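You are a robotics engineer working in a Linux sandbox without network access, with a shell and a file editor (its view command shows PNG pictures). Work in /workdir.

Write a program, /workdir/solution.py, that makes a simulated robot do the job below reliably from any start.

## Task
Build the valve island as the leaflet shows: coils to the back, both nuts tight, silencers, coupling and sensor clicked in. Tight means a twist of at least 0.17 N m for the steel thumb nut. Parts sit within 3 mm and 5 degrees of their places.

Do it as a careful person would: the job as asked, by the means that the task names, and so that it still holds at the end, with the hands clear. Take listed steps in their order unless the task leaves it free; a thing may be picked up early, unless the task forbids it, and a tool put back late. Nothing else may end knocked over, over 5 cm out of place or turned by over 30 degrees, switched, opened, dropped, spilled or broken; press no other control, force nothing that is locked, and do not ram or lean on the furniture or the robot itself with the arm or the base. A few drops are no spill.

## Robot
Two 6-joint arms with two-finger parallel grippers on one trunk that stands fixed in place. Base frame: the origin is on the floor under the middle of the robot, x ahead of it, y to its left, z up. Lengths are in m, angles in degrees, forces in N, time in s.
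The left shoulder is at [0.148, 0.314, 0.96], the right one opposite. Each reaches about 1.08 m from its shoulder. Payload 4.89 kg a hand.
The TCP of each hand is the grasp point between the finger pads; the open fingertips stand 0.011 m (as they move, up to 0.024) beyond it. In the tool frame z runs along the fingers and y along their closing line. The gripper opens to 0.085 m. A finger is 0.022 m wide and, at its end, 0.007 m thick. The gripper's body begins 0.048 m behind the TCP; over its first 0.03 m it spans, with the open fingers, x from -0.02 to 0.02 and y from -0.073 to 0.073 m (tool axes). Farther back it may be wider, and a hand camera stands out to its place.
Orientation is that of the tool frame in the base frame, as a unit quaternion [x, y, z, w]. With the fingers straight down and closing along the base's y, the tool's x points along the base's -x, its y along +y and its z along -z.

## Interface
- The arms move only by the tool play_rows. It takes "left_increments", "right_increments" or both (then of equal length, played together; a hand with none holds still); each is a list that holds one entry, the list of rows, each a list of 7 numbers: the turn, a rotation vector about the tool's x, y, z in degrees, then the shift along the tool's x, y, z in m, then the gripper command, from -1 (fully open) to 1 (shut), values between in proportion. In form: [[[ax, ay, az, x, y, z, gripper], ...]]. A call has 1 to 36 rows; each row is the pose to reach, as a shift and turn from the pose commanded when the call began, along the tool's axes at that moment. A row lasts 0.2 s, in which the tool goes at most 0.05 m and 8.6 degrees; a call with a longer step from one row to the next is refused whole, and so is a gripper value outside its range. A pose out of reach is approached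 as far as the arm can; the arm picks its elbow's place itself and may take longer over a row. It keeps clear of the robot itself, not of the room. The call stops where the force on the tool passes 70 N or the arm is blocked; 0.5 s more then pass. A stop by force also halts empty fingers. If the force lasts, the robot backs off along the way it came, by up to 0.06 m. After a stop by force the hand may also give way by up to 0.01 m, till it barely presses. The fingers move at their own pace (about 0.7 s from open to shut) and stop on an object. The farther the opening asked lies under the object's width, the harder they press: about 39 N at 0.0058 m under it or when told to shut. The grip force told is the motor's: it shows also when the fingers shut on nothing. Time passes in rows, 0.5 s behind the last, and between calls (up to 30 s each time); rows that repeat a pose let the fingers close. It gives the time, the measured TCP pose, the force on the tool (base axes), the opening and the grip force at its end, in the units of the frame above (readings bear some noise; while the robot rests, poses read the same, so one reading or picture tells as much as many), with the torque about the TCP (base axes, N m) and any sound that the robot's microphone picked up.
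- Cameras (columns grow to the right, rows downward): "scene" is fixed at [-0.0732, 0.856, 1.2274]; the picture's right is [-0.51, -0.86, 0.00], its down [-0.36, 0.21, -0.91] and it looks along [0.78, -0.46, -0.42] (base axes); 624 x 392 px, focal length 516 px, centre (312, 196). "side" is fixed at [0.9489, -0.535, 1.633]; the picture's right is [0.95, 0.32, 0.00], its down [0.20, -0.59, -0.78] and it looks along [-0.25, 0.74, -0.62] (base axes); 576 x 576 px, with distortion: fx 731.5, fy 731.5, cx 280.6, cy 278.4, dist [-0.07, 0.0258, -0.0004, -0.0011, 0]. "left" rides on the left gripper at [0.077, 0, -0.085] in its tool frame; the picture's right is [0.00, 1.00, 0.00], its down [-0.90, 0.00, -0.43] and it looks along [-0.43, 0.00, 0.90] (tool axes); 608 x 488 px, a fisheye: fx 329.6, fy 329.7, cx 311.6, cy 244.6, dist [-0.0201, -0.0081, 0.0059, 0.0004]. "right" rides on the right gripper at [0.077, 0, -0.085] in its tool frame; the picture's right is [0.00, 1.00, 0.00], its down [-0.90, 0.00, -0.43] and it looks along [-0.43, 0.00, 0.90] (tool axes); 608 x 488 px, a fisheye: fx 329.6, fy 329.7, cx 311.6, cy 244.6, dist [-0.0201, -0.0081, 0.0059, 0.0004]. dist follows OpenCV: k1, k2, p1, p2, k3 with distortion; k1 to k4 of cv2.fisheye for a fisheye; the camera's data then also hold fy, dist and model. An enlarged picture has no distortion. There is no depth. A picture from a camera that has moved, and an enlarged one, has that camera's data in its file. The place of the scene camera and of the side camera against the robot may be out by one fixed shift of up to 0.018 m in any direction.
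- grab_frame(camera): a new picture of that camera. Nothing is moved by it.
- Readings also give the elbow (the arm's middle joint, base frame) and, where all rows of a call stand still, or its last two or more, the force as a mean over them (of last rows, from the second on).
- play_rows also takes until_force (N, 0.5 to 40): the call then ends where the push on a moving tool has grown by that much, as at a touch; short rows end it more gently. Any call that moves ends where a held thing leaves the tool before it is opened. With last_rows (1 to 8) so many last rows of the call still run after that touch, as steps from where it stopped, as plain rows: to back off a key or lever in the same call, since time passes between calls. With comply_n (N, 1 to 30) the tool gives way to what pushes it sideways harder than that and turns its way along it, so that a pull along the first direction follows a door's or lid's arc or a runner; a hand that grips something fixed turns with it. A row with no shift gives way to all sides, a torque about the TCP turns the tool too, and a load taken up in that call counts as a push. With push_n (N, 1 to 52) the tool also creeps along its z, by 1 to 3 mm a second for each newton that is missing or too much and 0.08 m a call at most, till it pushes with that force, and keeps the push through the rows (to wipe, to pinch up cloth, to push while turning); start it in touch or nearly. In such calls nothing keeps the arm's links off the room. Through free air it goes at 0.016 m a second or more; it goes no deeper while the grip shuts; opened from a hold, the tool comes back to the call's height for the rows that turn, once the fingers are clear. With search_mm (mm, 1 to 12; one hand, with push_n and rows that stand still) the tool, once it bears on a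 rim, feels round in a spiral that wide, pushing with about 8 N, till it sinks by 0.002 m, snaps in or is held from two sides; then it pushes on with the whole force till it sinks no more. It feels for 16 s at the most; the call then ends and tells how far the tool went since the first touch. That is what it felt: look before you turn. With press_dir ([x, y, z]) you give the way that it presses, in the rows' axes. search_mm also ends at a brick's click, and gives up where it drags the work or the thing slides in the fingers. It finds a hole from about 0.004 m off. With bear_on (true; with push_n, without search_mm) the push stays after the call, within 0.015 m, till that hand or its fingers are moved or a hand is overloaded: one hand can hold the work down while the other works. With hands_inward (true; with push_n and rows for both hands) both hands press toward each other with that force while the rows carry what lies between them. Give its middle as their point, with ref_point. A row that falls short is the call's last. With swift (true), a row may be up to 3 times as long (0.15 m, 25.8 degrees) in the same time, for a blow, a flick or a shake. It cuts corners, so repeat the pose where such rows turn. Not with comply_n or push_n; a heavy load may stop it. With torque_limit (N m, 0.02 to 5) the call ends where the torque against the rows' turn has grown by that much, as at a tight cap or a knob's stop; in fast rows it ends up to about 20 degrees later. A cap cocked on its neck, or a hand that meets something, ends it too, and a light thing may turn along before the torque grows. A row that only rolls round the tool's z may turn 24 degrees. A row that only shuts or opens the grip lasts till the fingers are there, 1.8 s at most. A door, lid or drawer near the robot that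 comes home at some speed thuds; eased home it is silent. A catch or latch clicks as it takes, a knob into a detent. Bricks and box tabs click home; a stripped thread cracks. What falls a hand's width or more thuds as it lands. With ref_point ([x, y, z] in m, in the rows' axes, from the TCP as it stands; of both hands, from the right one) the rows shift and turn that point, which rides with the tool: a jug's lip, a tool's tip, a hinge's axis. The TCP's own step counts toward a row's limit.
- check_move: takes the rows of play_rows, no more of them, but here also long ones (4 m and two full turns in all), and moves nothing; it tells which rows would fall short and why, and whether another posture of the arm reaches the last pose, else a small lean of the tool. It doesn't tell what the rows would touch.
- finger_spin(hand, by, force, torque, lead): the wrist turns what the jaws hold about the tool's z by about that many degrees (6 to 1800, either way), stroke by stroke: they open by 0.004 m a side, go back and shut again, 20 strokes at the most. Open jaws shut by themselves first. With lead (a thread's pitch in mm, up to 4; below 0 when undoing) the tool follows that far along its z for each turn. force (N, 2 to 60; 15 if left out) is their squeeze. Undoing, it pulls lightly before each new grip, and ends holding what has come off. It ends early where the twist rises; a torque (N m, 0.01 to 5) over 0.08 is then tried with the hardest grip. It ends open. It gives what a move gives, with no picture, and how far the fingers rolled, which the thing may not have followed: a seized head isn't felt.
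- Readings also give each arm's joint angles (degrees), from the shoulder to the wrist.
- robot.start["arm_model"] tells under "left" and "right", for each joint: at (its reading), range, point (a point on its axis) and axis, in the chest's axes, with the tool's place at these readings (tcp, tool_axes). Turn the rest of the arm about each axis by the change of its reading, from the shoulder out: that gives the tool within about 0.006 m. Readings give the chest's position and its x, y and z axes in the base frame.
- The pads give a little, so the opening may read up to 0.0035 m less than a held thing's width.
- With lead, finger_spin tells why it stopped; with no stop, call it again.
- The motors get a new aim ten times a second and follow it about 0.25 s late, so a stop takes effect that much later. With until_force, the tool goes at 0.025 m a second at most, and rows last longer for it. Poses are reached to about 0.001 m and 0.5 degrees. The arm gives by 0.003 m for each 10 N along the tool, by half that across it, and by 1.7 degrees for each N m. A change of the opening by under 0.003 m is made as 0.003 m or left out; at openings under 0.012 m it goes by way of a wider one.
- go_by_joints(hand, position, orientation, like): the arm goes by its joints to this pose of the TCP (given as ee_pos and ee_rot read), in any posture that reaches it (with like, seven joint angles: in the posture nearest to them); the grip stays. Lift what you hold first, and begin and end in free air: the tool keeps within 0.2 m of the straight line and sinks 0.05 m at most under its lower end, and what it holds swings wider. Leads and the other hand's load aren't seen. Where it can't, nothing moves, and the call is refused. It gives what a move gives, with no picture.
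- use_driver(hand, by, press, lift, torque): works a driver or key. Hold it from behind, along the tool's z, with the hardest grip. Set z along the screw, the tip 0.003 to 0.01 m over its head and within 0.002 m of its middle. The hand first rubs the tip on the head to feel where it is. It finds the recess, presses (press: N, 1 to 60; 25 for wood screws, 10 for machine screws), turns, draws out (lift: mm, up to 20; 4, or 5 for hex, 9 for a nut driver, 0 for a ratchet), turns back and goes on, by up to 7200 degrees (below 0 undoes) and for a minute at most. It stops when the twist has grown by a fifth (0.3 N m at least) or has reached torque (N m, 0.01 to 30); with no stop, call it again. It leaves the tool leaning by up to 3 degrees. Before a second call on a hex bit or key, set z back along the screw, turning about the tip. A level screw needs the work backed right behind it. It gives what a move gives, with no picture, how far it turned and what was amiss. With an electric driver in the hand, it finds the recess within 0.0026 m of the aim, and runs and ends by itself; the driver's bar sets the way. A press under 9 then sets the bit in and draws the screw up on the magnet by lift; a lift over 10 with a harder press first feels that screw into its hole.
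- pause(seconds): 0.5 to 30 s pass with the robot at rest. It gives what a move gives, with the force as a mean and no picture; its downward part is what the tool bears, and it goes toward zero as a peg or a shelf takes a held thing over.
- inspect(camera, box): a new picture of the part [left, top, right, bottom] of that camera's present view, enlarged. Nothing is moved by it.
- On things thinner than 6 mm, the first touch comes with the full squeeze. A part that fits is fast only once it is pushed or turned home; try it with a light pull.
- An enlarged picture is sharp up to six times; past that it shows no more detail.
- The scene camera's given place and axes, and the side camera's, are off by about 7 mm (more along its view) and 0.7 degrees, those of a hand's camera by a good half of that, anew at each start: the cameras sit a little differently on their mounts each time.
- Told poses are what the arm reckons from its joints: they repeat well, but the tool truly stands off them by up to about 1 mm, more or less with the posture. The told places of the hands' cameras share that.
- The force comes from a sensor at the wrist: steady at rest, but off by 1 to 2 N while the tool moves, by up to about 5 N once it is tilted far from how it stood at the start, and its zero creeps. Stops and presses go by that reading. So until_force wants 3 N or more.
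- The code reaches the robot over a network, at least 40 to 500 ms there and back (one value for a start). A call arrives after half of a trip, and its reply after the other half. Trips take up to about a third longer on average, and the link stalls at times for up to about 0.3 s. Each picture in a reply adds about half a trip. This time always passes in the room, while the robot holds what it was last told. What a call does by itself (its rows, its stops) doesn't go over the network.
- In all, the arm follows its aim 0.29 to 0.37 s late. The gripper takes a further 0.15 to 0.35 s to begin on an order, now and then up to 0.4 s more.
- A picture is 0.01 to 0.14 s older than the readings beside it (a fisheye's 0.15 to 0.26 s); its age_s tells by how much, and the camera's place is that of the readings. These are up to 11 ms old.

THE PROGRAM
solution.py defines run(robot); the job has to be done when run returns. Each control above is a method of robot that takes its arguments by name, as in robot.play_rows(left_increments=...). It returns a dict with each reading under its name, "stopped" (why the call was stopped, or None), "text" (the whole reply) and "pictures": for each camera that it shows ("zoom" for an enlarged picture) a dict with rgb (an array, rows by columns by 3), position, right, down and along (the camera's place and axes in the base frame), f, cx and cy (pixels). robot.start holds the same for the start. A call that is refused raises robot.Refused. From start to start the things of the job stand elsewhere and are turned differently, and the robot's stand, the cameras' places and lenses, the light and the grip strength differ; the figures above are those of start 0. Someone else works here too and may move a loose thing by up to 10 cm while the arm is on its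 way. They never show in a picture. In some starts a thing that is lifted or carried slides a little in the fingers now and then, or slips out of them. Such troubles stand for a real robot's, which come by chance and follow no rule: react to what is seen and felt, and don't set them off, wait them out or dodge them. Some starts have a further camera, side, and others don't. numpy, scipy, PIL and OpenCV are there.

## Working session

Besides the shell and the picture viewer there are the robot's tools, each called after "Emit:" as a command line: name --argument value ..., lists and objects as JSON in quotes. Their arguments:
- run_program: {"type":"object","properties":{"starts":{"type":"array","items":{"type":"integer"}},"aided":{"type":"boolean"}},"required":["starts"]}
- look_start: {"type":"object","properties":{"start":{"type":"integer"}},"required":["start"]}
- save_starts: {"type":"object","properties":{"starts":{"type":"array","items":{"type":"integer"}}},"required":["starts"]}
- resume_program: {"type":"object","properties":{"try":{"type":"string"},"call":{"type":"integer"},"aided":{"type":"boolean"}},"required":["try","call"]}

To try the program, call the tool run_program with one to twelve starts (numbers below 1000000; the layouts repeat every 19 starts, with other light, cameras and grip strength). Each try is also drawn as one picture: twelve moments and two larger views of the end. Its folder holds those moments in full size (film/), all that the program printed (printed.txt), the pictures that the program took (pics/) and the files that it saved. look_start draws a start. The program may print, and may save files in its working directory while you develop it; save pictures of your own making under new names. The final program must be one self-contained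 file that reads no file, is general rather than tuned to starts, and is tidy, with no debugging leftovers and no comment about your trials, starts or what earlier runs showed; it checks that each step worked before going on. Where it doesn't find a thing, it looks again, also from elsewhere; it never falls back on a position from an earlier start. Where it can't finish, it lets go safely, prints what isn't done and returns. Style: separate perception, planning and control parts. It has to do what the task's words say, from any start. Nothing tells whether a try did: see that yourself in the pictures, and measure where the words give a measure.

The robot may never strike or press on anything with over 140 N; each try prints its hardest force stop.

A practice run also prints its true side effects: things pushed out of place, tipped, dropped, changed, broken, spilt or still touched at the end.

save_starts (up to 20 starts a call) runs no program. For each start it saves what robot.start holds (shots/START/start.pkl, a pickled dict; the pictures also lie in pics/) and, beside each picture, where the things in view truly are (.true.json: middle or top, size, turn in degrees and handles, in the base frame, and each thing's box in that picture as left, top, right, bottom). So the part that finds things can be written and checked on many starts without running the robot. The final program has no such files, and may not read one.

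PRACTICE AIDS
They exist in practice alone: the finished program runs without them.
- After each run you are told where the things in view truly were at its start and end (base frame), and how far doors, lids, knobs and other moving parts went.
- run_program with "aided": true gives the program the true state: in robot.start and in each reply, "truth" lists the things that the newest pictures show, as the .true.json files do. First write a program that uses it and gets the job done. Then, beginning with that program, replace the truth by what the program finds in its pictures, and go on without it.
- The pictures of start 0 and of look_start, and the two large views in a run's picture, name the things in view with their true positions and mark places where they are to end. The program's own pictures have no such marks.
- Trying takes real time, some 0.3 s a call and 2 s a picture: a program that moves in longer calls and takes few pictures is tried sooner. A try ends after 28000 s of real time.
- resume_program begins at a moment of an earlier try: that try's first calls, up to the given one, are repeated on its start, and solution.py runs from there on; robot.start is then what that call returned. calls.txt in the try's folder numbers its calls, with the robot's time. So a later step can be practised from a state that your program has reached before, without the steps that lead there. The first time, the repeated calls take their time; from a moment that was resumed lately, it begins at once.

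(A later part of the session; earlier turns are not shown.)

```bash
cd /workdir && cat src/g_plan.py
```

```text
class Obstacles:
    """Everything on the bench but one part, for clearance checks."""

    def __init__(self, scene, reach, without=None, filled=()):
        """filled are places to be taken as if their parts were already there."""
        self.reach, self.manifold = reach, scene.manifold
        self.to_bench = inverse(scene.manifold)
        things = [(shape, self.to_bench @ pose) for shape, pose in scene.things(without)]
        things += [(SURROUNDINGS, np.eye(4)), *((place.kind.shape, place.pose) for place in filled)]
        self.solids = [(solid, inverse(pose)) for shape, pose in things for solid in shape.solids]
        corners = [carry(pose, solid.corners) for shape, pose in things for solid in shape.solids]
        self.low, self.high = np.array([c.min(0) for c in corners]), np.array([c.max(0) for c in corners])

    def distance(self, pose, points, limit):
        """The least distance, up to the limit, between anything and the points carried by the pose."""
        points = carry(self.to_bench @ pose, points)
        close = ((self.low - limit < points.max(0)) & (self.high + limit > points.min(0))).all(1)
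        for i in np.flatnonzero(close):
            near = points[((points > self.low[i] - limit) & (points < self.high[i] + limit)).all(1)]
            if len(near):
                solid, back = self.solids[i]
                limit = min(limit, solid.distance(carry(back, near)).min())
                if limit < 0:
                    break
        return limit

    def height(self, pose, points):
        return carry(self.to_bench @ pose, points)[:, 2].min() - BENCH * MM

    def arm_fits(self, tool):
        """Whether the arm reaches the pose with its wrist and forearm clear."""
        room, links = self.reach.LINK_RADIUS + 10 * MM, self.reach.posture(tool).links
        return self.reach.allows(tool) and min(self.height(np.eye(4), links), self.distance(np.eye(4), links, room)) >= room

    def room(self, tool, points, limit):
        return min(self.height(tool, points), self.distance(tool, points, limit)) if self.arm_fits(tool) else -1

    def is_free(self, a, b, points, margin):
        distance, angle = gap(a, b)
        angle = max(angle, abs(self.reach.posture(a).roll - self.reach.posture(b).roll))
        shares = np.linspace(0, 1, 2 + int(distance / 0.012 + angle / 6))
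        return all(self.room(self.reach.between(a, b, share), points, margin) >= margin for share in shares)

    def is_open(self, way, points, margin):
        return all(self.is_free(a, b, points, margin) for a, b in zip(way, way[1:]))

    def route(self, start, goal, points, margin=12 * MM):
        """Waypoints for the tool with the points that it carries: straight, or up, across and down."""
        rooms = [self.room(pose, points, margin) for pose in (start, goal)]
        if min(rooms) > 0 and self.is_free(start, goal, points, max(min(rooms) - MM, 0.8 * min(rooms))):
            return [goal]
        for rise in np.arange(0, 0.32, 0.02):
            level = max(start[2, 3], goal[2, 3]) + rise
            for backs in ((0, 0), (0, HOVER), (HOVER, 0), (HOVER, HOVER)):
                up, down = ([pose, backed(pose, back), self.raised(backed(pose, back), level)]
                            for pose, back in zip((start, goal), backs))
                tops = [up[-1], down[-1]]
                ways = (tops, [tops[0], *map(self.drawn_forward, tops), tops[1]])
                across = next((way for way in ways if self.is_open(way, points, margin)), None)
                if across and all(room <= 0 or self.is_open(leg, points, 0.6 * room) for leg, room in zip((up, down), rooms)):
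                    way = up + across + down[::-1]
                    return [b for a, b in zip(way, way[1:-1]) if max(gap(a, b)[0] / MM, gap(a, b)[1]) > 1] + [goal]
                if not across and rise < 0.1:
                    break
        raise Trouble("there is no free way for the hand")

    def raised(self, pose, level):
        """The pose at that height at least, drawn towards the shoulder as far as the arm's reach demands."""
        pose = shifted(pose, UP * max(level - pose[2, 3], 0))
        inward = unit((self.reach.points[0] - pose[:3, 3]) * [1, 1, 0])
        return next((near for step in np.arange(0, 0.1, 0.01) if self.reach.allows(near := shifted(pose, inward * step))), pose)

    def drawn_forward(self, pose):
        behind = max(0.0, (self.to_bench @ pose)[1, 3] - 0.02)
        return shifted(pose, -behind * self.manifold[:3, 1])

    def way_out(self, tool, points):
        """Where to take the hand from close quarters: straight up, or back along its fingers."""
        def least_room(goal):
            return min(self.room(blend(tool, goal, share), points, 3 * MM) for share in (0.15, 0.3, 0.6, 1))

        return max((self.raised(tool, tool[2, 3] + HOVER), backed(tool, HOVER)), key=least_room)

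    def viewpoints(self, point, distance, count, mount, points):
        """Tool poses with room for the hand, from which the camera sees the point from very different sides."""
        poses = [looking_at(point, distance + more, heading(self.manifold, 1) + facing, lean, mount)
                 for more in (0, 0.06) for lean in (-20, 0, 15, 35) for facing in range(-180, 180, 45)]
        poses = [pose for pose in poses if self.room(pose, points, 15 * MM) >= 15 * MM and self.height(pose, points) > HOVER]
        sights = np.array([unit((pose @ mount)[:3, 3] - point) for pose in poses]).reshape(-1, 3)
        chosen = []
        for _ in range(min(count, len(poses))):
            apart = np.min([np.linalg.norm(sights - sights[i], axis=1) for i in chosen], 0) if chosen else 0
            chosen.append(np.argmax(apart + 2 * sights[:, 2]))
        return sorted((poses[i] for i in chosen), key=lambda pose: self.reach.posture(pose).roll)

    def side_view(self, hover, points):
        """A pose beside the hover, from which the camera sees the same spot from another direction."""
        steps = ((-95, 0, -15), (0, 70, -15), (0, -70, -15), (-70, 50, -40), (-70, -50, -40), (60, 0, -30), (0, 0, -60))
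        poses = (hover @ at_mm(*step) for step in steps)
        return next((p for p in poses if self.room(p, points, 15 * MM) >= 15 * MM and self.height(p, points) > 0.06), hover)

    def resting_places(self, kind, rest, near):
        """Poses for a part that is set down: roomy, well within reach, and away from the island and the bench's edge."""
        spots = [(x, y, BENCH) for x in range(WORKTOP[0], WORKTOP[1], 20) for y in range(WORKTOP[2], 100, 20)]
        spots += [np.add(RACK, (x, y, 0)) for x in range(-40, 41, 20) for y in (-8, 0, 8) if kind is BARS]
        probes, rated = kind.shape.skin[::len(kind.shape.skin) // 60], []
        for spot in spots:
            base = at_mm(*spot)
            if self.reach.posture(shifted(tool_axes(0), (self.manifold @ base)[:3, 3])).bend < 50:
                continue
            for yaw in (0,) if spot[2] > BENCH or kind.shape.is_round else (0, 45, 90, 135):
                local = base @ turn("z", yaw) @ rest
                points = carry(local, probes)
                room = self.distance(self.manifold @ at_mm(z=10) @ local, probes, 45 * MM)
                inside = (points[:, 1].min() - WORKTOP[2] * MM, WORKTOP[1] * MM - points[:, 0].max())
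                if room > 9.5 * MM and min(inside) > 30 * MM + 0.6 * np.ptp(points[:, 2]) and ISLAND.distance(points).min() > 70 * MM:
                    rated.append((room - 0.05 * np.linalg.norm(carry(self.manifold, base[:3, 3]) - near), self.manifold @ local))
        found = []
        for _, pose in sorted(rated, key=lambda entry: -entry[0]):
            if len(found) < 4 and all(gap(pose, other)[0] > 0.04 for other in found):
                found.append(pose)
        spins = range(0, 360, 180 if kind is BARS or rest[2, 2] > 0.9 and not kind.shape.is_round else 45)
        return [frame(middle) @ turn("z", spin) @ frame(-middle) @ pose
                for pose in found for middle in [carry(pose, kind.shape.centre)] for spin in spins]


# ======================================================================================
# Planning: grasps
# ======================================================================================

PAD_WIDTH, PAD_LENGTH, PAD_THICKNESS = 22 * MM, 37 * MM, 7 * MM
FLOOR_GAP = 0.7 * MM
HOVER = 70 * MM
RELEASE_GAP = 3.5 * MM
LEAN_LIMIT = 56
ASIDE_COST = 6
CROWDED_COST = 3.5


@dataclass
class Grasp:
    tool: np.ndarray    # the tool's pose in the part's frame
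    width: float
    cost: float


@dataclass
class Plan:
    tool: np.ndarray    # where the hand takes hold
    grasp: Grasp
    opening: float      # of the fingers on the way in
    goal: np.ndarray    # where the part is taken
    cost: float
    final: bool = True  # False if it is only set down there, to be taken anew


def grasps(kind, pose, goal, lean_limit):
    """The ways to hold a part that suit both the way it lies and the way it is to lie."""
    downs = [-pose[2, :3], -goal[2, :3]]
    floors = [(kind.shape.corners @ down).max() for down in downs]
    for way in kind.pinches:
        level = [down - (down @ way.across) * way.across for down in downs]
        if min(np.linalg.norm(down) for down in level) < 0.6:
            continue
        to_pick = swing(way.across, level[1], level[0])
        for angle in {*range(-50, 51, 10), -45, 45, round(to_pick), round(to_pick / 2)}:
            along = cv2.Rodrigues(way.across * angle * DEG)[0] @ unit(level[1])
            pick_lean, put_lean = (angle_between(along, down) for down in downs)
            if pick_lean <= LEAN_LIMIT and put_lean <= lean_limit:
                cost = way.cost + (pick_lean / 30) ** 2 + (put_lean / max(20, 0.6 * lean_limit)) ** 2
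                for across in (way.across, -way.across):
                    axes = np.column_stack([np.cross(across, along), across, along])
                    yield from pad_places(kind, way, axes, zip(downs, floors), cost)


def pad_places(kind, way, axes, floors, cost):
    """Grasps with the given tool axes, with the pads at various places on the part's faces."""
    face, floors = way.face @ axes, [(down @ axes, floor) for down, floor in floors]
    middle, reach = face.mean(0), np.abs(face[:, 0] - face[:, 0].mean()).max()
    whole = min(len(face), np.sum((np.abs(face[:, 0] - middle[0]) < PAD_WIDTH / 2) & (face[:, 2] < face[:, 2].min() + kind.depth * MM)) + 1)
    for aside in np.arange(-24, 25, 4) * MM:
        if abs(aside) > max(reach - 6 * MM, 0):
            continue
        x = middle[0] + aside + kind.offset * MM
        within = face[np.abs(face[:, 0] - x) < PAD_WIDTH / 2 - MM]
        if not len(within):
            continue
        corner = np.array([PAD_WIDTH / 2, way.width / 2 + PAD_THICKNESS])
        deepest = min(within[:, 2].min() + kind.depth * MM,
                      *((floor - FLOOR_GAP - down[:2] @ (x, middle[1]) - np.abs(down[:2]) @ corner) / down[2]
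                        for down, floor in floors))
        for tip in deepest - np.array([0, 1, 3, 6, 9]) * MM:
            held = within[within[:, 2] < tip]
            if len(held) > 0.3 * whole and tip - held[:, 2].min() > 2.5 * MM:
                lever = np.linalg.norm(held.mean(0)[0] - middle[0] - kind.offset * MM)
                price = cost + 6 * max(0.0, 1 - len(held) / whole) + (lever / 0.016) ** 2 + abs(aside) / 0.016
                yield Grasp(frame(axes @ [x, middle[1], tip - fingertip(way.width)], axes), way.width, price)


def cheapest(choices, count=None):
    return sorted(choices, key=lambda choice: choice.cost)[:count]


def backed(tool, distance):
    return tool @ frame([0, 0, -distance])


def loosened(width):
    return min(FULL_OPENING, width + 2 * RELEASE_GAP)


def hand_cost(obstacles, tool, opening, lenient=False):
    """How awkward it is to bring the hand to that pose along its fingers; infinite if it cannot get there."""
    tool = shifted(tool, UP * 2 * MM * lenient)
    hand, ample = hand_shape(round(opening / MM)), 6 * MM
    if not (obstacles.arm_fits(tool) and obstacles.arm_fits(backed(tool, HOVER))) or obstacles.height(tool, hand.corners) < 0:
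        return np.inf
    if obstacles.distance(tool, hand.skin, MM) < 0.2 * MM or obstacles.height(tool, HAND_CAMERA.corners) < 15 * MM:
        return np.inf
    room = obstacles.distance(shifted(tool, UP * (ample - FLOOR_GAP)), hand.skin, ample)
    for distance in (15 * MM, 35 * MM, HOVER):
        room = room if room < MM else min(room, obstacles.distance(backed(tool, distance), hand.skin[::3], ample))
    if room < MM:
        return np.inf
    posture = obstacles.reach.posture(tool)
    return 0.2 * ((ample - room) / MM) ** 2 + 0.4 * (posture.roll / 150) ** 2 + max(0.0, 30 - posture.bend) / 15


def plan_move(kind, pose, goals, lean_limit, obstacles, tool_now):
    """The best way to take a part from where it lies to any of the goals, which all lie the same way up."""
    best = None
    for grasp in cheapest(grasps(kind, pose, goals[0], lean_limit)):
        bound = best.cost if best else np.inf
        if grasp.cost >= bound:
            break
        tool = pose @ grasp.tool
        cost = grasp.cost + 0.5 * gap(tool_now, tool)[1] / 180
        choices = [(hand_cost(obstacles, tool, opening) + penalty, opening) for spare, penalty in ((12, 0), (7, 0.7))
                   for opening in [min(FULL_OPENING, grasp.width + spare * MM)]]
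        pick_cost, opening = min(choices)
        for goal in goals if cost + pick_cost < bound else ():
            total = cost + pick_cost + hand_cost(obstacles, goal @ grasp.tool, loosened(grasp.width))
            if total < bound:
                best, bound = Plan(tool, grasp, opening, goal, total), total
    return best


def plan_direct(part, place, obstacles, tool_now):
    goals = [obstacles.manifold @ place.pose @ twin for twin in part.kind.symmetries if twin[2, 2] > 0]
    return plan_move(part.kind, part.pose, goals, part.kind.lean, obstacles, tool_now)


def canted(kind, pose, axis, angle):
    """The part rolled up on its lower edge, as pads that come down askew will hold it."""
    centre = carry(pose, kind.shape.centre)
    rolled = frame(centre) @ twist(np.r_[0, 0, 0, unit(axis) * angle * DEG]) @ frame(-centre) @ pose
    lowest = [carry(p, kind.shape.corners)[:, 2].min() for p in (pose, rolled)]
    return shifted(rolled, UP * (lowest[0] - lowest[1]))


def variants(kind, pose):
    """Pairs of price and pose: other ways to regard the part, which may give the hand more room."""
    yield 0, pose
    if kind is BARS:
        yield from ((abs(angle) / 6, canted(kind, pose, pose[:3, 0], angle)) for angle in (7, -7, 12, -12))
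    elif kind.shape.is_round and pose[2, 2] > 0.9:
        yield from ((0, pose @ turn("z", angle)) for angle in (7.5, 3.75, 11.25))


def rights_from(kind, pose, obstacles):
    """Whether a part that lay so could be taken up in a way that turns it further upright."""
    better = [rest for rest in kind.rests if rest[2, 2] > pose[2, 2] + 0.3]
    return not better or any(hand_cost(obstacles, pose @ grasp.tool, min(FULL_OPENING, grasp.width + 12 * MM)) < 2.5
                             for rest in better for grasp in cheapest(grasps(kind, pose, rest, LEAN_LIMIT), 12))


def plan_aside(part, obstacles, tool_now):
    """Plans to set the part down in an open spot, as nearly upright as one grasp can turn it."""
    kind = part.kind
    for rest in sorted(kind.rests, key=lambda rest: -round(rest[2, 2], 1)):
        if rest[2, 2] < part.pose[2, 2] - 0.75:
            break
        goals = [goal for goal in obstacles.resting_places(kind, rest, part.pose[:3, 3]) if rights_from(kind, goal, obstacles)]
        plans = []
        for price, pose in variants(kind, part.pose) if goals else ():
            plan = plan_move(kind, pose, goals, LEAN_LIMIT, obstacles, tool_now)
            if plan:
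                plan.final, plan.cost = False, plan.cost + ASIDE_COST + price
                plans.append(plan)
                if plan.cost < ASIDE_COST + 2:
                    break
        if plans:
            return min(plans, key=lambda plan: plan.cost)
    return None


def plan_part(part, place, obstacles, tool_now):
    """Plans to take the part to its place; or aside, if it has no place yet or cannot get there well in one grasp."""
    plan = plan_direct(part, place, obstacles, tool_now) if place else None
    if plan and (plan.cost < ASIDE_COST + 1 or part.set_aside):
        return plan
    return next(iter(cheapest(filter(None, (plan, plan_aside(part, obstacles, tool_now))))), None)


def crowded_parts(scene, reach, steps, tool_now):
    """The loose parts that would be hard to get at once the steps before theirs are done."""
    for part in (part for kind in KINDS for part in scene.loose(kind) if not part.set_aside):
        if ISLAND.distance(carry(inverse(scene.manifold) @ part.pose, part.kind.shape.skin)).min() < 0.09:
            due = max(i for i, place in enumerate(steps) if place.kind is part.kind)
            plan = plan_direct(part, steps[due], Obstacles(scene, reach, part, steps[:due]), tool_now)
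            if not plan or plan.cost > CROWDED_COST:
                yield part


def easiest(parts, place, scene, reach, tool_now):
    """Of several like parts, the one that goes to the place most easily."""
    def cost(part):
        plan = plan_direct(part, place, Obstacles(scene, reach, part), tool_now)
        return plan.cost if plan else np.inf

    return min(parts, key=cost) if len(parts) > 1 else parts[0]


def plan_touch(point, obstacles, tool_now):
    """The tool pose in which the shut fingers stand upright on the point."""
    tools = [shifted(tool_axes(facing), point + UP * fingertip(0)) for facing in range(0, 360, 15)]
    return min(tools, key=lambda tool: hand_cost(obstacles, tool, 0) + gap(tool_now, tool)[1] / 180)


def plan_rest(kind, in_hand, width, obstacles, tool_now):
    """A pose in an open spot in which the part can be set down just as it lies in the hand."""
    for rest in sorted(kind.rests, key=lambda rest: (rest @ inverse(in_hand))[2, 2]):
        for goal in obstacles.resting_places(kind, rest, tool_now[:3, 3]):
            if hand_cost(obstacles, goal @ inverse(in_hand), loosened(width), lenient=True) < np.inf:
                return goal
    raise Trouble(f"there is no spot to set the {kind.name} down")
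```

```bash
cd /workdir && cat src/i_job.py
```

```text
# ======================================================================================
# The job: getting about and looking
# ======================================================================================

BENCH_HEIGHT = 0.72
PARKING = (0.42, -0.14, 1.14)
FAR_LOOKS = ((0, 0, 0.31), (-90, -15, 0.3), (0, -25, 0.24), (90, -15, 0.3), (0, 22, 0.29))
NEAR_LOOKS = ((-45, -90), (0, 0), (45, 90))
SURVEY_LOOKS = ((-300, -70, -15), (-290, 170, 0), (-100, 120, 0), (100, 120, 0), (290, 170, 0), (300, -70, -15),
                (100, -90, -20), (-100, -90, -20))
ALL_FLOORS = (BENCH, BENCH + 12, 0, 14, 38)


class Station:
    """The working arm, what it holds and what it knows of the bench."""

    def __init__(self, robot):
        self.robot = robot
        self.arm = Arm(robot, "left")
        self.room_camera = None
        self.scene = None
        self.held = None        # the part in the hand
        self.in_hand = None     # its pose in the tool frame

    def obstacles(self, without=None):
        return Obstacles(self.scene, self.arm.reach, without)

    def body(self):
        """Points of the hand and of what it holds, in the tool frame."""
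        hand = hand_shape(round(max(self.arm.opening, self.arm.asked_opening) / MM)).skin[::2]
        return np.vstack([hand, carry(self.in_hand, self.held.kind.shape.skin)]) if self.held else hand

    def travel(self, goal):
        self.arm.move(*self.obstacles().route(self.arm.commanded, goal, self.body()))

    def back_out(self, without=None):
        self.arm.move(self.obstacles(without).way_out(self.arm.commanded, self.body()), speed=0.1)

    def get_bearings(self):
        """Finds the manifold, the leaflet and the parts, and learns how the cameras sit."""
        manifold = self.measure_manifold()
        survey = self.survey(manifold)
        balance_colours(self.arm.camera, survey, manifold)
        self.scene = Scene(manifold, find_leaflet(survey, manifold).pose)
        self.scene.search(survey)

    def measure_manifold(self):
        """The manifold's pose from far and near views, which also give the cameras' true mounts."""
        arm, room = self.arm, RoomCamera(self.robot, "scene")
        views, poses = self.find_manifold()
        manifold = calibrate(arm.camera, views, poses)
        room_view, poses = room.zoom(carry(manifold, MANIFOLD.corners), np.eye(4), margin=25), [manifold] * len(views)
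        for x, facing in NEAR_LOOKS:
            point = carry(manifold, [x * MM, 0, 0])
            arm.move(looking_at(point, 0.18, heading(manifold, 1) + facing, 0, arm.camera.mount))
            views.append(arm.zoom(point + square_grid(0.06, 0.06)))
            poses.append(manifold_nearby(views[-1], manifold).pose)
        manifold = calibrate(arm.camera, views, poses)
        seen = lock_on_manifold(room_view, manifold, 35 * MM)
        keep("room", [room_view], MANIFOLD, seen.pose)
        dbg("manifold", desc(manifold), (inverse(arm.told_mount) @ arm.camera.mount)[:3, 3] / MM, "room", f"{seen.support:.2f}", desc(inverse(manifold) @ seen.pose))
        if seen.support > 0.5:
            room.camera.mount = manifold @ inverse(seen.pose) @ room.camera.mount
            balance_colours(room.camera, [room.first_view], manifold)
            self.room_camera = room
        arm.move(shifted(arm.commanded, UP * 0.12))
        return manifold

    def find_manifold(self):
        """Views of the manifold from several sides, and its pose in each of them."""
        arm, other = self.arm, Arm(self.robot, "right")
        overview = [{"left": arm, "right": other}[name].view_of(picture) if name in ("left", "right")
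                    else View(picture, Camera(told_camera_pose(picture)), np.eye(4))
                    for name, picture in self.robot.start["pictures"].items()]
        other.move(frame(PARKING, other.pose[:3, :3]))
        for _ in range(3):
            for guess in manifold_guesses(overview, BENCH_HEIGHT):
                views, poses = [], []
                for facing, lean, distance in FAR_LOOKS:
                    pose = looking_at(guess[:3, 3], distance, heading(guess, 1) + facing, lean, arm.camera.mount)
                    if not arm.reach.allows(pose):
                        break
                    arm.move(pose)
                    views.append(arm.zoom(carry(guess, MANIFOLD.solids[0].corners)))
                    fit = lock_on_manifold(views[-1], guess, 20 * MM if poses else 30 * MM)
                    dbg("lock", f"{fit.support:.2f}")
                    if not poses and fit.support < 0.5:
                        overview.append(arm.look())
                        break
                    poses.append(fit.pose)
                    guess = frame(poses[0][:3, 3]) @ turn("z", heading(poses[0]))
                else:
                    return views, poses
        raise Trouble("the manifold was not found")

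    def survey(self, manifold, facing=0):
        """Wide views that cover the whole worktop."""
        arm, views = self.arm, []
        for x, y, lean in SURVEY_LOOKS:
            point = carry(manifold, np.array([x, y, BENCH]) * MM)
            poses = (looking_at(point, 0.31, heading(manifold, 1) + facing, lean + more, arm.camera.mount) for more in range(0, 40, 5))
            if self.scene:
                poses = (pose for pose in poses if self.obstacles().room(pose, self.body(), 15 * MM) >= 15 * MM)
            pose = next(filter(arm.reach.allows, poses), None)
            if pose is not None:
                (self.travel if self.scene else arm.move)(pose)
                views.append(arm.look())
        return views

    def look_round(self, part):
        """Looks from several sides at where a lost part was last, and finds the lost parts that lie about there."""
        point, views = part.last_seen.copy(), []
        point[2] = min(point[2], self.scene.manifold[2, 3])
        for pose in self.obstacles().viewpoints(point, 0.24, 4, self.arm.camera.mount, self.body()):
            self.travel(pose)
            views.append(self.arm.look())
        part.last_seen = None
        if views:
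            self.scene.recheck(views)
            x, y, _ = carry(inverse(self.scene.manifold), point) / MM
            self.scene.search(views, bounds=(x - 160, x + 160, y - 160, y + 160), floors=ALL_FLOORS)

    def look_for_strays(self):
        """Finds the parts that fell or were moved, so that the hand can keep clear of them."""
        for part in self.scene.parts:
            if part.pose is None and part.last_seen is not None:
                self.look_round(part)

    def find(self, kind):
        """Makes sure that a loose part of the kind is known: looks where one was last, then everywhere."""
        scene = self.scene
        self.look_for_strays()
        for facing in (0, -50, 50):
            if not scene.loose(kind):
                views = self.survey(scene.manifold, facing)
                scene.recheck(views)
                scene.search(views, floors=ALL_FLOORS)
        if not scene.loose(kind):
            raise Trouble(f"no loose {kind.name} was found")

    def look_closely(self, part, hover=None):
        """Measures a part's pose from beside the hover and from the hover itself, or else from wherever there is room."""
        arm, kind, views, obstacles = self.arm, part.kind, [], self.obstacles()
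        if hover is None:
            poses = obstacles.viewpoints(carry(part.pose, kind.shape.centre), 0.18, 3, arm.camera.mount, self.body())
        else:
            poses = (obstacles.side_view(hover, self.body()), hover)
        for pose in poses:
            self.travel(pose)
            views.append(arm.zoom(carry(part.pose, kind.shape.corners)))
        fit = self.scene.measure(part, views)
        dbg("close", kind.name, f"{fit.rating:.2f} s{fit.support:.2f} c{fit.colour:.2f}", desc(fit.pose), "moved", (fit.pose - part.pose)[:3, 3] / MM, true_error(self, kind, fit.pose))
        keep("close", views, kind.shape, fit.pose, self.scene.things(part))
        if fit.rating < 0.55:
            part.lose()
            raise Trouble(f"the {kind.name} is not where it was seen")
        part.pose = fit.pose


# ======================================================================================
# The job: handling the parts
# ======================================================================================

TOUCH_FORCE = 4
SEAT_FORCE = 6
CLICK_FORCES = (32, 42)
SEATED = 3 * MM
NUT_TORQUE = 0.25
PITCH = 1 * MM


class Fitter(Station):
    """Takes the parts and builds them in."""

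    def __init__(self, robot):
        super().__init__(robot)
        self.width = 0.0        # the opening at which the fingers closed on the held part

    def size_up(self, part, place):
        """Measures a part from where the hand will come at it, and plans to take it to its place or else aside."""
        arm = self.arm
        plan = plan_part(part, place, self.obstacles(part), arm.pose)
        for _ in range(3):
            arm.asked_opening = plan.opening if plan else FULL_OPENING
            self.look_closely(part, backed(plan.tool, HOVER) if plan else None)
            plan = plan_part(part, place, self.obstacles(part), arm.pose)
            if not plan:
                raise Trouble(f"the hand cannot get at the {part.kind.name}")
            if gap(arm.pose, backed(plan.tool, HOVER))[0] < 0.04:
                break
        return plan

    def pick(self, part, place):
        """Takes a part up. Returns the plan that it is held for."""
        arm, plan = self.arm, self.size_up(part, place)
        dbg("plan", f"cost {plan.cost:.1f} w{plan.grasp.width / MM:.0f} lean {angle_between(plan.tool[:3, 2], -UP):.0f}", plan.grasp.tool[:3, 3] / MM, plan.final)
        arm.asked_opening = plan.opening
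        self.travel(backed(plan.tool, HOVER))
        if arm.feel(plan.tool, TOUCH_FORCE) and gap(arm.pose, plan.tool)[0] > 2 * MM:
            dbg("blocked", (inverse(plan.tool) @ arm.pose)[:3, 3] / MM)
            self.give_up(part, f"something is in the way of the fingers at the {part.kind.name}")
        arm.set_opening(0)
        dbg("shut", f"{arm.opening / MM:.1f}", arm.read("grip_force"), arm.read("force"), (inverse(plan.tool) @ arm.pose)[:3, 3] / MM)
        if not -3.5 * MM < arm.opening - plan.grasp.width < 2.5 * MM:
            arm.set_opening(plan.opening)
            self.give_up(part, f"the fingers did not close on the {part.kind.name} as planned")
        self.held, self.in_hand, self.width = part, inverse(plan.grasp.tool), arm.opening
        part.lose()
        clear = self.obstacles().way_out(arm.commanded, self.body())
        if arm.feel(blend(arm.commanded, clear, 0.3), 3 * TOUCH_FORCE, gently=0) and self.grips():
            self.release()
            self.give_up(part, f"the {part.kind.name} is caught on something")
        self.check_grip()
        arm.move(clear, speed=0.1)
        return plan

    def give_up(self, part, why):
        self.back_out(part)
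        part.lose()
        raise Trouble(why)

    def grips(self):
        return self.held is not None and self.arm.opening > self.width - 3.5 * MM

    def check_grip(self):
        if not self.grips():
            raise Trouble(f"the {self.held.kind.name} slipped out of the fingers")

    def release(self):
        """Opens the fingers a little. The part is taken to lie where it was held."""
        part, self.held = self.held, None
        part.pose = self.arm.pose @ self.in_hand
        self.arm.set_opening(loosened(self.width))
        return part

    def look_at_held(self, region):
        """Measures how the part lies in the hand. Returns the drift: how far the surroundings seem out of place."""
        arm, kind, scene = self.arm, self.held.kind, self.scene
        corners = carry(arm.pose @ self.in_hand, kind.shape.corners)
        views = [arm.zoom(np.vstack([corners, region]), margin=15)]
        tool = views[0].carrier
        base = manifold_nearby(views[0], scene.manifold, [(views[0].hand, tool), (kind.shape, tool @ self.in_hand), *scene.things()[1:]])
        drift = base.pose @ inverse(scene.manifold) if base.seen > 0.05 and base.support > 0.5 else np.eye(4)
        if self.room_camera and self.room_camera.first_view.shows(tool[:3, 3]):
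            views.append(self.room_camera.zoom(corners, drift))
        fit = fit_held(kind, tool @ self.in_hand, views, scene.things())
        dbg("in hand", f"{fit.rating:.2f} s{fit.support:.2f} c{fit.colour:.2f}", (inverse(tool) @ fit.pose - self.in_hand)[:3, 3] / MM, rotvec(inverse(tool) @ fit.pose @ inverse(self.in_hand)) / DEG, true_error(self, kind, fit.pose), f"base s{base.support:.2f} seen {base.seen:.2f}")
        keep("hand", views, kind.shape, fit.pose, [(views[0].hand, tool), *scene.things()], True)
        if fit.rating > 0.35:
            self.in_hand = inverse(tool) @ fit.pose
        return drift

    def bring_over(self, goal, height):
        """Brings the held part to that height over the goal and looks at it. Returns the tool pose that sets it there."""
        region = carry(goal, self.held.kind.shape.centre) + square_grid(0.04, 0.04) @ self.scene.manifold[:3, :3].T
        tool = goal @ inverse(self.in_hand)
        for extra in (0.03, 0, 0):
            if extra:
                self.travel(shifted(tool, UP * (height + extra)))
            self.arm.move(shifted(tool, UP * height), speed=0.1)
            self.check_grip()
            earlier, tool = tool, self.look_at_held(region) @ goal @ inverse(self.in_hand)
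            if hand_cost(self.obstacles(), tool, loosened(self.width), lenient=True) == np.inf:
                raise Trouble(f"the {self.held.kind.name} has slid too far in the fingers")
            distance, angle = gap(earlier, tool)
            if distance < 4 * MM and angle < 4:
                break
        return tool

    def set_down(self, goal):
        """Sets the held part down on the bench."""
        tool = self.bring_over(goal, 0.03)
        self.arm.move(shifted(tool, UP * 0.012), speed=0.1)
        self.arm.feel(shifted(tool, -UP * 2 * MM), TOUCH_FORCE)
        self.check_grip()
        part = self.release()
        part.set_aside = True
        self.back_out(part)

    def insert(self, place, goal):
        """Lowers the held part onto its pins or stud, or into its port, until it bears."""
        arm = self.arm
        for attempt in range(3):
            tool = self.bring_over(goal, (place.entry + 12) * MM)
            tool = shifted(tool, spoil(place, attempt))
            arm.move(shifted(tool, UP * (place.entry + 5) * MM), speed=0.1)
            arm.feel(shifted(tool, -UP * 2.5 * MM), SEAT_FORCE, gently=0.04)
            self.check_grip()
            dbg("down", (arm.pose - tool)[:3, 3] / MM, arm.read("force"))
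            if (arm.pose - tool)[2, 3] > place.slack * MM:
                arm.press_down(10, search_mm=3)
                self.check_grip()
                dbg("searched", (arm.pose - tool)[:3, 3] / MM, arm.read("force"))
            if (arm.pose - tool)[2, 3] < place.slack * MM:
                return
            arm.feel(shifted(arm.commanded, UP * (place.entry + 12) * MM), 3 * TOUCH_FORCE, gently=0)
        raise Trouble(f"the {place.name} does not go in")

    def click_in(self, part, place):
        """Presses on top of a fitting with the shut fingers until it snaps home."""
        arm = self.arm
        tool = plan_touch(carry(part.pose, UP * part.kind.shape.corners[:, 2].max()), self.obstacles(part), arm.pose)
        arm.asked_opening = 0
        self.travel(shifted(tool, UP * 0.03))
        arm.feel(shifted(tool, -UP * 3 * MM), TOUCH_FORCE)
        dbg("top", (arm.pose - tool)[:3, 3] / MM)
        for force in CLICK_FORCES:
            if "snap" not in arm.sounds:
                arm.press_down(force)
                dbg("pressed", (arm.pose - tool)[:3, 3] / MM, arm.read("force"))
        height = (arm.pose - tool)[2, 3]
        arm.move(shifted(arm.commanded, UP * 0.02), speed=0.1)
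        arm.asked_opening = loosened(2 * part.kind.shape.radius)
        arm.move(shifted(tool, UP * 0.05), speed=0.1)
        if "snap" not in arm.sounds and abs(height) > SEATED:
            part.lose()
            raise Trouble(f"the {place.name} does not click in")

    def check_placed(self, part, place, allowed):
        """Looks from two sides whether the part sits in its place, at most so far above it."""
        arm, corners = self.arm, carry(part.pose, part.kind.shape.corners)
        views = [arm.zoom(corners)]
        self.travel(self.obstacles().side_view(arm.commanded, self.body()))
        views.append(arm.zoom(corners))
        fit = self.scene.measure_placed(part, views)
        off = inverse(part.pose) @ fit.pose
        dbg("placed", f"{fit.rating:.2f}", off[:3, 3] / MM, rotvec(off) / DEG, true_error(self, part.kind, part.pose))
        keep("placed", views, part.kind.shape, fit.pose, self.scene.things(part))
        if fit.rating < 0.4 or off[2, 3] > allowed or angle_between(off[:3, 2], UP) > 5:
            part.lose()
            raise Trouble(f"the {place.name} does not sit in its place")
        part.place, part.gap = place, off[2, 3]

    def put_in(self, place, goal):
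        arm, part = self.arm, self.held
        arm.sounds.clear()
        self.insert(place, goal)
        if part.kind is NUTS:
            self.held = None
            arm.spin(3, NUT_TORQUE, PITCH)
        else:
            self.release()
        part.pose = goal
        self.back_out(part)
        if part.kind.detailed:
            self.click_in(part, place)
        self.check_placed(part, place, place.slack * MM if part.kind is NUTS else SEATED)

    def screw_down(self, nut, distance):
        """Takes hold of a nut on its stud and screws it down that far. Returns the turns made and whether it is tight."""
        arm, pose = self.arm, shifted(nut.pose, UP * max(nut.gap, 0))
        plan = plan_move(NUTS, pose, [pose], NUTS.lean, self.obstacles(nut), arm.pose)
        if not plan:
            raise Trouble(f"the hand cannot get at the {nut.place.name}")
        arm.asked_opening = plan.opening
        self.travel(backed(plan.tool, 0.03))
        if arm.feel(plan.tool, TOUCH_FORCE) and gap(arm.pose, plan.tool)[0] > 3 * MM:
            raise Trouble(f"the fingers cannot get round the {nut.place.name}")
        turns, tight = arm.spin(distance / PITCH, NUT_TORQUE, PITCH)
        nut.gap -= turns * PITCH
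        dbg("spun", nut.place.name, turns, tight, f"gap {nut.gap / MM:.2f}", (arm.pose - plan.tool)[:3, 3] / MM, arm.read("ft_torque"))
        self.back_out(nut)
        return turns, tight

    def tighten(self):
        """Runs the nuts down by turns, since one alone would lever the bar up at its other end."""
        nuts, history = sorted((part for part in self.scene.parts if part.kind is NUTS), key=lambda nut: nut.gap), []

        def step():
            nuts.reverse()
            nut, other = nuts
            turns, tight = self.screw_down(nut, max(nut.gap - min(other.gap - PITCH / 2, 1.5 * PITCH), PITCH))
            history.append((nut, tight))
            return turns < 0.15 and history[-3:] == [(nut, True), (other, True), (nut, True)]

        if not self.persist("tightening", step, 22):
            raise Trouble("the nuts do not come tight")

    def let_go(self):
        """Sets down what is still held, and takes the hand out of close quarters."""
        arm, part = self.arm, self.held
        if part and not self.grips():
            self.held, part.last_seen = None, carry(arm.pose @ self.in_hand, part.kind.shape.centre)
        if self.obstacles().room(arm.commanded, self.body(), 8 * MM) < 8 * MM:
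            arm.feel(self.obstacles().way_out(arm.commanded, self.body()), 3 * TOUCH_FORCE, gently=0)
        if self.held:
            self.set_down(plan_rest(part.kind, self.in_hand, self.width, self.obstacles(), arm.pose))

    def persist(self, task, step, tries):
        """Calls the step until it tells that it is done. After trouble the hand is freed first."""
        troubled = False
        for _ in range(tries):
            try:
                if troubled:
                    self.let_go()
                troubled = False
                if step():
                    return True
            except Trouble as trouble:
                print(f"{task}: {trouble}")
                dbg("TROUBLE", trouble)
                troubled = True
        self.let_go()
        return False

    def build_in(self, place):
        """Does one step of the leaflet."""
        def step():
            self.find(place.kind)
            plan = self.pick(easiest(self.scene.loose(place.kind), place, self.scene, self.arm.reach, self.arm.pose), place)
            if plan.final:
                self.put_in(place, plan.goal)
            else:
                self.set_down(plan.goal)
            return plan.final

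        if not self.persist(place.name, step, 14):
            raise Trouble(f"the {place.name} could not be built in")

    def make_room(self, steps):
        """Sets aside the parts that lie where the valves would keep the hand from them."""
        def step():
            self.look_for_strays()
            part = next(crowded_parts(self.scene, self.arm.reach, steps, self.arm.pose), None)
            if part:
                self.set_down(self.pick(part, None).goal)
            return not part

        self.persist("making room", step, 8)

    def misplaced(self):
        """Looks over the finished island. Returns the places whose parts are plainly not seated."""
        scene, views = self.scene, []
        for x in (-110, 0, 110):
            point = carry(scene.manifold, np.array([x, 0, 30]) * MM)
            for pose in self.obstacles().viewpoints(point, 0.2, 2, self.arm.camera.mount, self.body()):
                self.travel(pose)
                views.append(self.arm.zoom(point + square_grid(0.06, 0.06)))
        wrong = []
        for part in (part for part in scene.parts if part.kind is not GASKETS):
            fit = scene.measure_placed(part, [view for view in views if view.shows(part.pose[:3, 3])] or views)
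            dbg("final", part.place.name, f"{fit.rating:.2f} s{fit.support:.2f} seen {fit.seen:.2f}", (inverse(part.pose) @ fit.pose)[:3, 3] / MM)
            if fit.seen > 0.5 and (fit.rating < 0.3 or gap(part.pose, fit.pose)[0] > SEATED):
                wrong.append(part.place)
        return wrong

    def build(self, steps):
        self.get_bearings()
        for place in steps:
            if place.kind is VALVES[0]:
                self.make_room(steps)
            self.build_in(place)
        self.tighten()
        for place in self.misplaced():
            print(f"Not done: the {place.name} does not seem to sit in its place.")

    def withdraw(self):
        """Takes the hand up and away from the work."""
        if self.scene:
            self.let_go()
            self.arm.asked_opening = FULL_OPENING
            self.travel(self.obstacles().raised(self.arm.commanded, self.scene.manifold[2, 3] + 0.25))


def run(robot):
    fitter, steps = Fitter(robot), leaflet_steps()
    try:
        fitter.build(steps)
    except Trouble as trouble:
        filled = [part.place for part in fitter.scene.parts] if fitter.scene else []
        print(f"Stopped: {trouble}.")
        print("Not done:", ", ".join([*(place.name for place in steps if place not in filled), "tightening the nuts"]))
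    try:
        fitter.withdraw()
    except Trouble as trouble:
        print(f"The hand could not be taken clear: {trouble}.")
```

```bash
cd /workdir && cat dev/log.py dev/lib.py dev/edit.py dev/spoil.py dev/t14.py dev/t15.py; ls runs | tail -12; du -sh runs; df -h . | tail -1
```

```text
import resource as _res, pickle as _pk, time as _time, sys as _sys, traceback as _tb
LOG=[]; _TXT=[]; _KEPT=[]; _SNAP={}
def dbg(*a):
    s=' '.join(str(x) for x in a); _TXT.append(s)
    if globals().get('ECHO'): print('  |',s)
def desc(T):
    return f"{np.round(T[:3,3]*1000,1)} yaw {heading(T):.1f} tilt {angle_between(T[:3,2],UP):.1f}"
_TN={'gasket':'valve gasket','hold-down bar':'hold down bar','thumb nut':'steel thumb nut','silencer':'exhaust silencer','sensor':'pressure sensor','coupling':'supply coupling'}
def true_error(job,kind,pose):
    c=carry(pose,kind.shape.centre); ts=[t for t in (job.robot.truth or []) if t['name']==_TN.get(kind.name,kind.name)]
    if not ts: return ''
    t=min(ts,key=lambda t:np.linalg.norm(c-t['centre']))
    return f"ERR {(c-t['centre'])*1000@job.scene.manifold[:3,:3]} tyaw {t.get('yaw')} ttilt {t.get('tilt')}"
def keep(tag,views,shape,pose,covers=(),held=False):
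    for v in views:
        im=np.ascontiguousarray(v.rgb[...,::-1]).copy()
        m=match_edges(v,shape,pose,0.5*MM,covers,held); sc=v.scale(carry(pose,shape.centre))
        ok=(np.abs(m.misses(pose))<max(1,.45*MM*sc))&(m.weights>0.15)
        for u,o in zip(v.project(carry(pose,m.points)),ok):
            cv2.circle(im,tuple(np.round(u*8).astype(int)),11,(255,255,0) if o else (255,0,255),-1,cv2.LINE_AA,3)
        cv2.putText(im,f'{len(LOG)-1} {tag}',(5,22),0,.8,(255,255,255),2)
        _KEPT.append(tag); cv2.imwrite(f'k{len(_KEPT):03d}_{tag}.jpg',im,[1,88])
def _strip(r):
    r=dict(r); r['pictures']={n:{k:(x if k!='rgb' else int(np.asarray(x,np.int64).sum())) for k,x in p.items()} for n,p in (r.get('pictures') or {}).items()}
    return r
class Recorder:
    def __init__(s,robot):
        s._r=robot; s.start=robot.start; s.Refused=robot.Refused; LOG.append(('start',{},_strip(robot.start))); s.truth=robot.start.get('truth'); s.t=0
    def __getattr__(s,name):
        f=getattr(s._r,name)
        def call(**k):
            try: r=f(**k)
            except s.Refused as e:
                LOG.append((name,k,str(e))); dbg('REFUSED',name,e); raise
            LOG.append((name,k,_strip(r)))
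            if r.get('truth'): s.truth=r['truth']
            s.t=r.get('time_s',s.t)
            extra={a:b for a,b in r.items() if a not in('stopped','text','pictures','truth','time_s') and not a.startswith(('right','chest','left','stopped','taken')) and 'times' not in a}
            if r.get('stopped') or extra:
                dbg(f'   #{len(LOG)-1}',name,{a:b for a,b in k.items() if 'incr' not in a and a!='press_dir'},'->',(r.get('stopped') or '').replace('stopped in row','r').replace(' (left hand)','').replace('the force on the tool changed by as much as was asked','TOUCH')[:70],extra)
            return r
        return call
def spoil(place,attempt):
    return np.array(globals().get('SPOIL',[0,0,0]))*MM*(attempt==0)
def snapshot(job):
    a=job.arm; sc=job.scene
    return dict(call=len(LOG)-1,M=sc.manifold,L=sc.leaflet,parts=[(p.pose,p.place and p.place.name) for p in sc.parts],mount=a.camera.mount,gains=a.camera.gains,told=a.told_mount,
        asked=a.asked_opening,room=job.room_camera and (job.room_camera.camera.mount,job.room_camera.camera.gains),start={k:v for k,v in LOG[0][2].items() if k not in('pictures','truth','text')},lens={k:v for k,v in a.lens.items() if k!='rgb'})
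_real_build=Fitter.build_in
def _build(job,place):
    if not globals().get('RESUME'): _SNAP[place.name]=snapshot(job)
    dbg(f'== {place.name}  call {len(LOG)-1} t {job.robot.t:.0f} cpu {_time.process_time():.0f} rss {_res.getrusage(0).ru_maxrss//1024}')
    return _real_build(job,place)
Fitter.build_in=_build
_real_run=run
def run(robot):
    np.set_printoptions(precision=2,suppress=True,linewidth=200)
    try: _real_run(Recorder(robot))
    except Exception as e: dbg(_tb.format_exc()); print('CRASH',repr(e)[:100])
    finally:
        if not globals().get('REPLAY'):
            _pk.dump(LOG,open('log.pkl','wb')); _pk.dump(_SNAP,open('snap.pkl','wb')); open('dbg.txt','w').write('\n'.join(_TXT)+'\n')
import glob,pickle,sys,time,json
for _f in sorted(glob.glob('/workdir/src/*.py')): exec(compile(open(_f).read(),_f,'exec'))
np.set_printoptions(precision=2,suppress=True,linewidth=200)
def draw(view,items,im=None,k=1):
    im=cv2.resize(view.rgb[...,::-1],None,fx=k,fy=k,interpolation=cv2.INTER_CUBIC) if im is None else im
    im=im.copy()
    for it in items:
        shape,pose=it[:2]; col=it[2] if len(it)>2 else (255,0,255)
        _,uv,n,_=outline(view,shape,pose)
        for u in uv:
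            if np.abs(u).max()<5000: cv2.circle(im,tuple(np.round(((u+.5)*k-.5)*8).astype(int)),7,col,-1,cv2.LINE_AA,3)
    return im
def tile(ims,cols,path,size=None):
    if size: ims=[cv2.resize(i,None,fx=size/max(i.shape[:2]),fy=size/max(i.shape[:2]),interpolation=cv2.INTER_AREA) for i in ims]
    H=max(i.shape[0] for i in ims);W=max(i.shape[1] for i in ims)
    ims=[cv2.copyMakeBorder(i,0,H-i.shape[0],0,W-i.shape[1],0) for i in ims]
    while len(ims)%cols: ims.append(ims[0]*0)
    cv2.imwrite(path,np.vstack([np.hstack(ims[i:i+cols]) for i in range(0,len(ims),cols)]))
def desc(T):
    return f"{T[:3,3]*1000} yaw {np.degrees(np.arctan2(T[1,0],T[0,0])):.2f} tilt {angle_between(T[:3,2],UP):.2f}"
def truth_of(start):
    out=[]
    for f in sorted(glob.glob(f'/workdir/shots/{start%19}/**/*.true.json',recursive=True)):
        t=json.load(open(f)); t=t if isinstance(t,list) else t.get('things',t)
        for x in t:
            if not any(y['name']==x['name'] and np.allclose(y['centre'],x['centre'],atol=2e-3) for y in out): out.append(x)
    return out
def survey_of(d):
    s=pickle.load(open(d+'/survey.pkl','rb')); cam=Camera(s['mount'])
    return s['M'],cam,[View(p,cam,c,o) for p,c,o in s['views']],truth_of(int(d.split('start')[-1]))
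TRUTH_NAME={'gasket':'valve gasket','hold-down bar':'hold down bar','thumb nut':'steel thumb nut','silencer':'exhaust silencer','sensor':'pressure sensor','coupling':'supply coupling'}
def truth_err(kind,pose,T):
    c=carry(pose,kind.shape.centre); ts=[t for t in T if t['name']==TRUTH_NAME.get(kind.name,kind.name)]
    if not ts: return None,np.full(3,np.nan)
    t=min(ts,key=lambda t:np.linalg.norm(c-t['centre'])); return t,(c-t['centre'])*1000
def crop_fit(view,shape,pose,covers=(),held=False,size=300,pad=1.25,dots=True):
    uv=view.project(carry(pose,shape.corners)); c=(uv.max(0)+uv.min(0))/2; h=np.ptp(uv,axis=0).max()/2*pad+4; k=size/2/h
    A=np.array([[k,0,size/2-k*c[0]],[0,k,size/2-k*c[1]]])
    im=cv2.warpAffine(np.ascontiguousarray(view.rgb[...,::-1]),A,(size,size),flags=cv2.INTER_CUBIC)
    if dots:
        m=match_edges(view,shape,pose,0.5*MM,covers,held); sc=view.scale(carry(pose,shape.centre))
        ok=(np.abs(m.misses(pose))<max(1,.45*MM*sc))&(m.weights>0.15)
        for u,o in zip(view.project(carry(pose,m.points)),ok):
            cv2.circle(im,tuple(np.round((A@np.r_[u,1])*8).astype(int)),8,(255,255,0) if o else (255,0,255),-1,cv2.LINE_AA,3)
    return im
def truth_pose(kind,t):
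    R=turn('z',t['yaw']); return shifted(R,np.array(t['centre'])-carry(R,kind.shape.centre))
class Log:
    def __init__(s,d):
        s.d=d; s.L=pickle.load(open(d+'/log.pkl','rb')); s.S=pickle.load(open(d+'/snap.pkl','rb')); s0=list(s.S.values())[0]
        s.cam=Camera(s0['mount']); s.cam.gains=s0['gains']; s.told=s0['told']; s.M=s0['M']; s.leaf=s0['L']
        s.files={}
        for f in glob.glob(d+'/pics/*.png'):
            s.files.setdefault(None,[]).append(f)
        s._sum=None
    def readings(s,i):
        while not(isinstance(s.L[i][2],dict) and 'left_ee_pos' in s.L[i][2]): i-=1
        return s.L[i][2]
    def picture(s,i):
        if s._sum is None: s._sum={int(cv2.imread(f).astype(np.int64).sum()):f for f in s.files[None]}
        p=dict(list(s.L[i][2]['pictures'].values())[0]); p['rgb']=cv2.imread(s._sum[p['rgb']])[...,::-1].copy(); return p
    def view(s,i):
        p=s.picture(i); r=s.readings(i); ax=told_camera_pose(p)@inverse(s.told)
        return View(p,s.cam,frame(r['left_ee_pos'],ax[:3,:3]),r['left_opening'])
    def scene(s,name):
        q=s.S[name]; sc=Scene(q['M'],q['L']); pl={p.name:p for p in leaflet_steps()}
        for p,(pose,n) in zip(sc.parts,q['parts']): p.pose,p.place=pose,pl.get(n)
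        return sc
    def calls(s,name,what='inspect'):
        names=list(s.S); k=names.index(name); end=s.S[names[k+1]]['call'] if k+1<len(names) else len(s.L)-1
        return [i for i in range(s.S[name]['call']+1,end+1) if s.L[i][0]==what]
def sub(path, old, new, count=1):
    path='/workdir/src/'+path
    s=open(path).read()
    assert s.count(old)>=1, (path, old)
    open(path,'w').write(s.replace(old,new,count))
def between(path, first, last, new):
    """replace from the text first up to (not including) the text last"""
    path='/workdir/src/'+path
    s=open(path).read(); a=s.index(first); b=s.index(last,a+1) if last else len(s)
    open(path,'w').write(s[:a]+new+s[b:])
SPOIL=[1.6,1.2,0]
exec(open('/workdir/dev/lib.py').read())
def dbg(*a): pass
ims=[]
FOOT=Shape([box(-210,210,0,140,-2.5,0.5)],step=8*MM)
for d,k in (('runs/012_start1024',1),('runs/012_start1020',4),('runs/012_start1015',1)):
    L=Log(d)
    idx=[i for i in range(1,34) if L.L[i][0]=='grab_frame']
    v=L.view(idx[k]); im=draw(v,[(LEAFLET,L.leaf,(255,0,0)),(FOOT,L.leaf@turn('x',20.5))],k=1.5)
    ims.append(im[250:732,200:800])
    print(desc(inverse(L.M)@L.leaf))
tile(ims,3,'/tmp/m.png',size=520)
exec(open('/workdir/dev/lib.py').read())
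def dbg(*a): pass
L=Log('runs/012_start1024'); sc=L.scene('right nut'); st=list(L.S.values())[0]['start']
reach=Reach(st['arm_model']['left'],frame(st['chest position']))
part=sc.loose(NUTS)[0]; part.pose=frame([1.034,.511,.7195]); ob=Obstacles(sc,reach,part)
out=[]
H=hand_shape(31)
for phi in range(-120,-19,10):
  for th in range(10,56,5):
    for psi in range(0,360,15):
        R=frame(rotation=L.M[:3,:3])@turn('z',phi)@turn('y',th)@turn('z',psi)@turn('y',180)
        cant=np.degrees(np.arcsin(R[2,1]))
        if abs(cant)>25: continue
        t=shifted(R,part.pose[:3,3]-R[:3,2]*fingertip(.031)); t=shifted(t,UP*(0.7e-3-ob.height(t,H.corners)))
        p=reach.posture(t)
        if p.bend<8 or abs(p.roll)>169: continue
        link=min(ob.distance(np.eye(4),reach.posture(backed(t,d)).links,.1) for d in (0,.07))
        room=min(ob.distance(backed(shifted(t,UP*.005),d),H.skin,.03) for d in (0,.015,.035,.07))
        if room>0.002 and link>0.05: out.append((abs(cant),phi,th,psi,p.bend,link*1e3,room*1e3))
for o in sorted(out)[:25]: print(np.round(o))
012_start1021
012_start1022
012_start1023
012_start1024
013_start1008
013_start1009
013_start1011
013_start1016
013_start1021
013_start1022
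013_start1023
013_start1025
1.1G	runs
/dev/vda        252G  2.5G   79G   4% /
```

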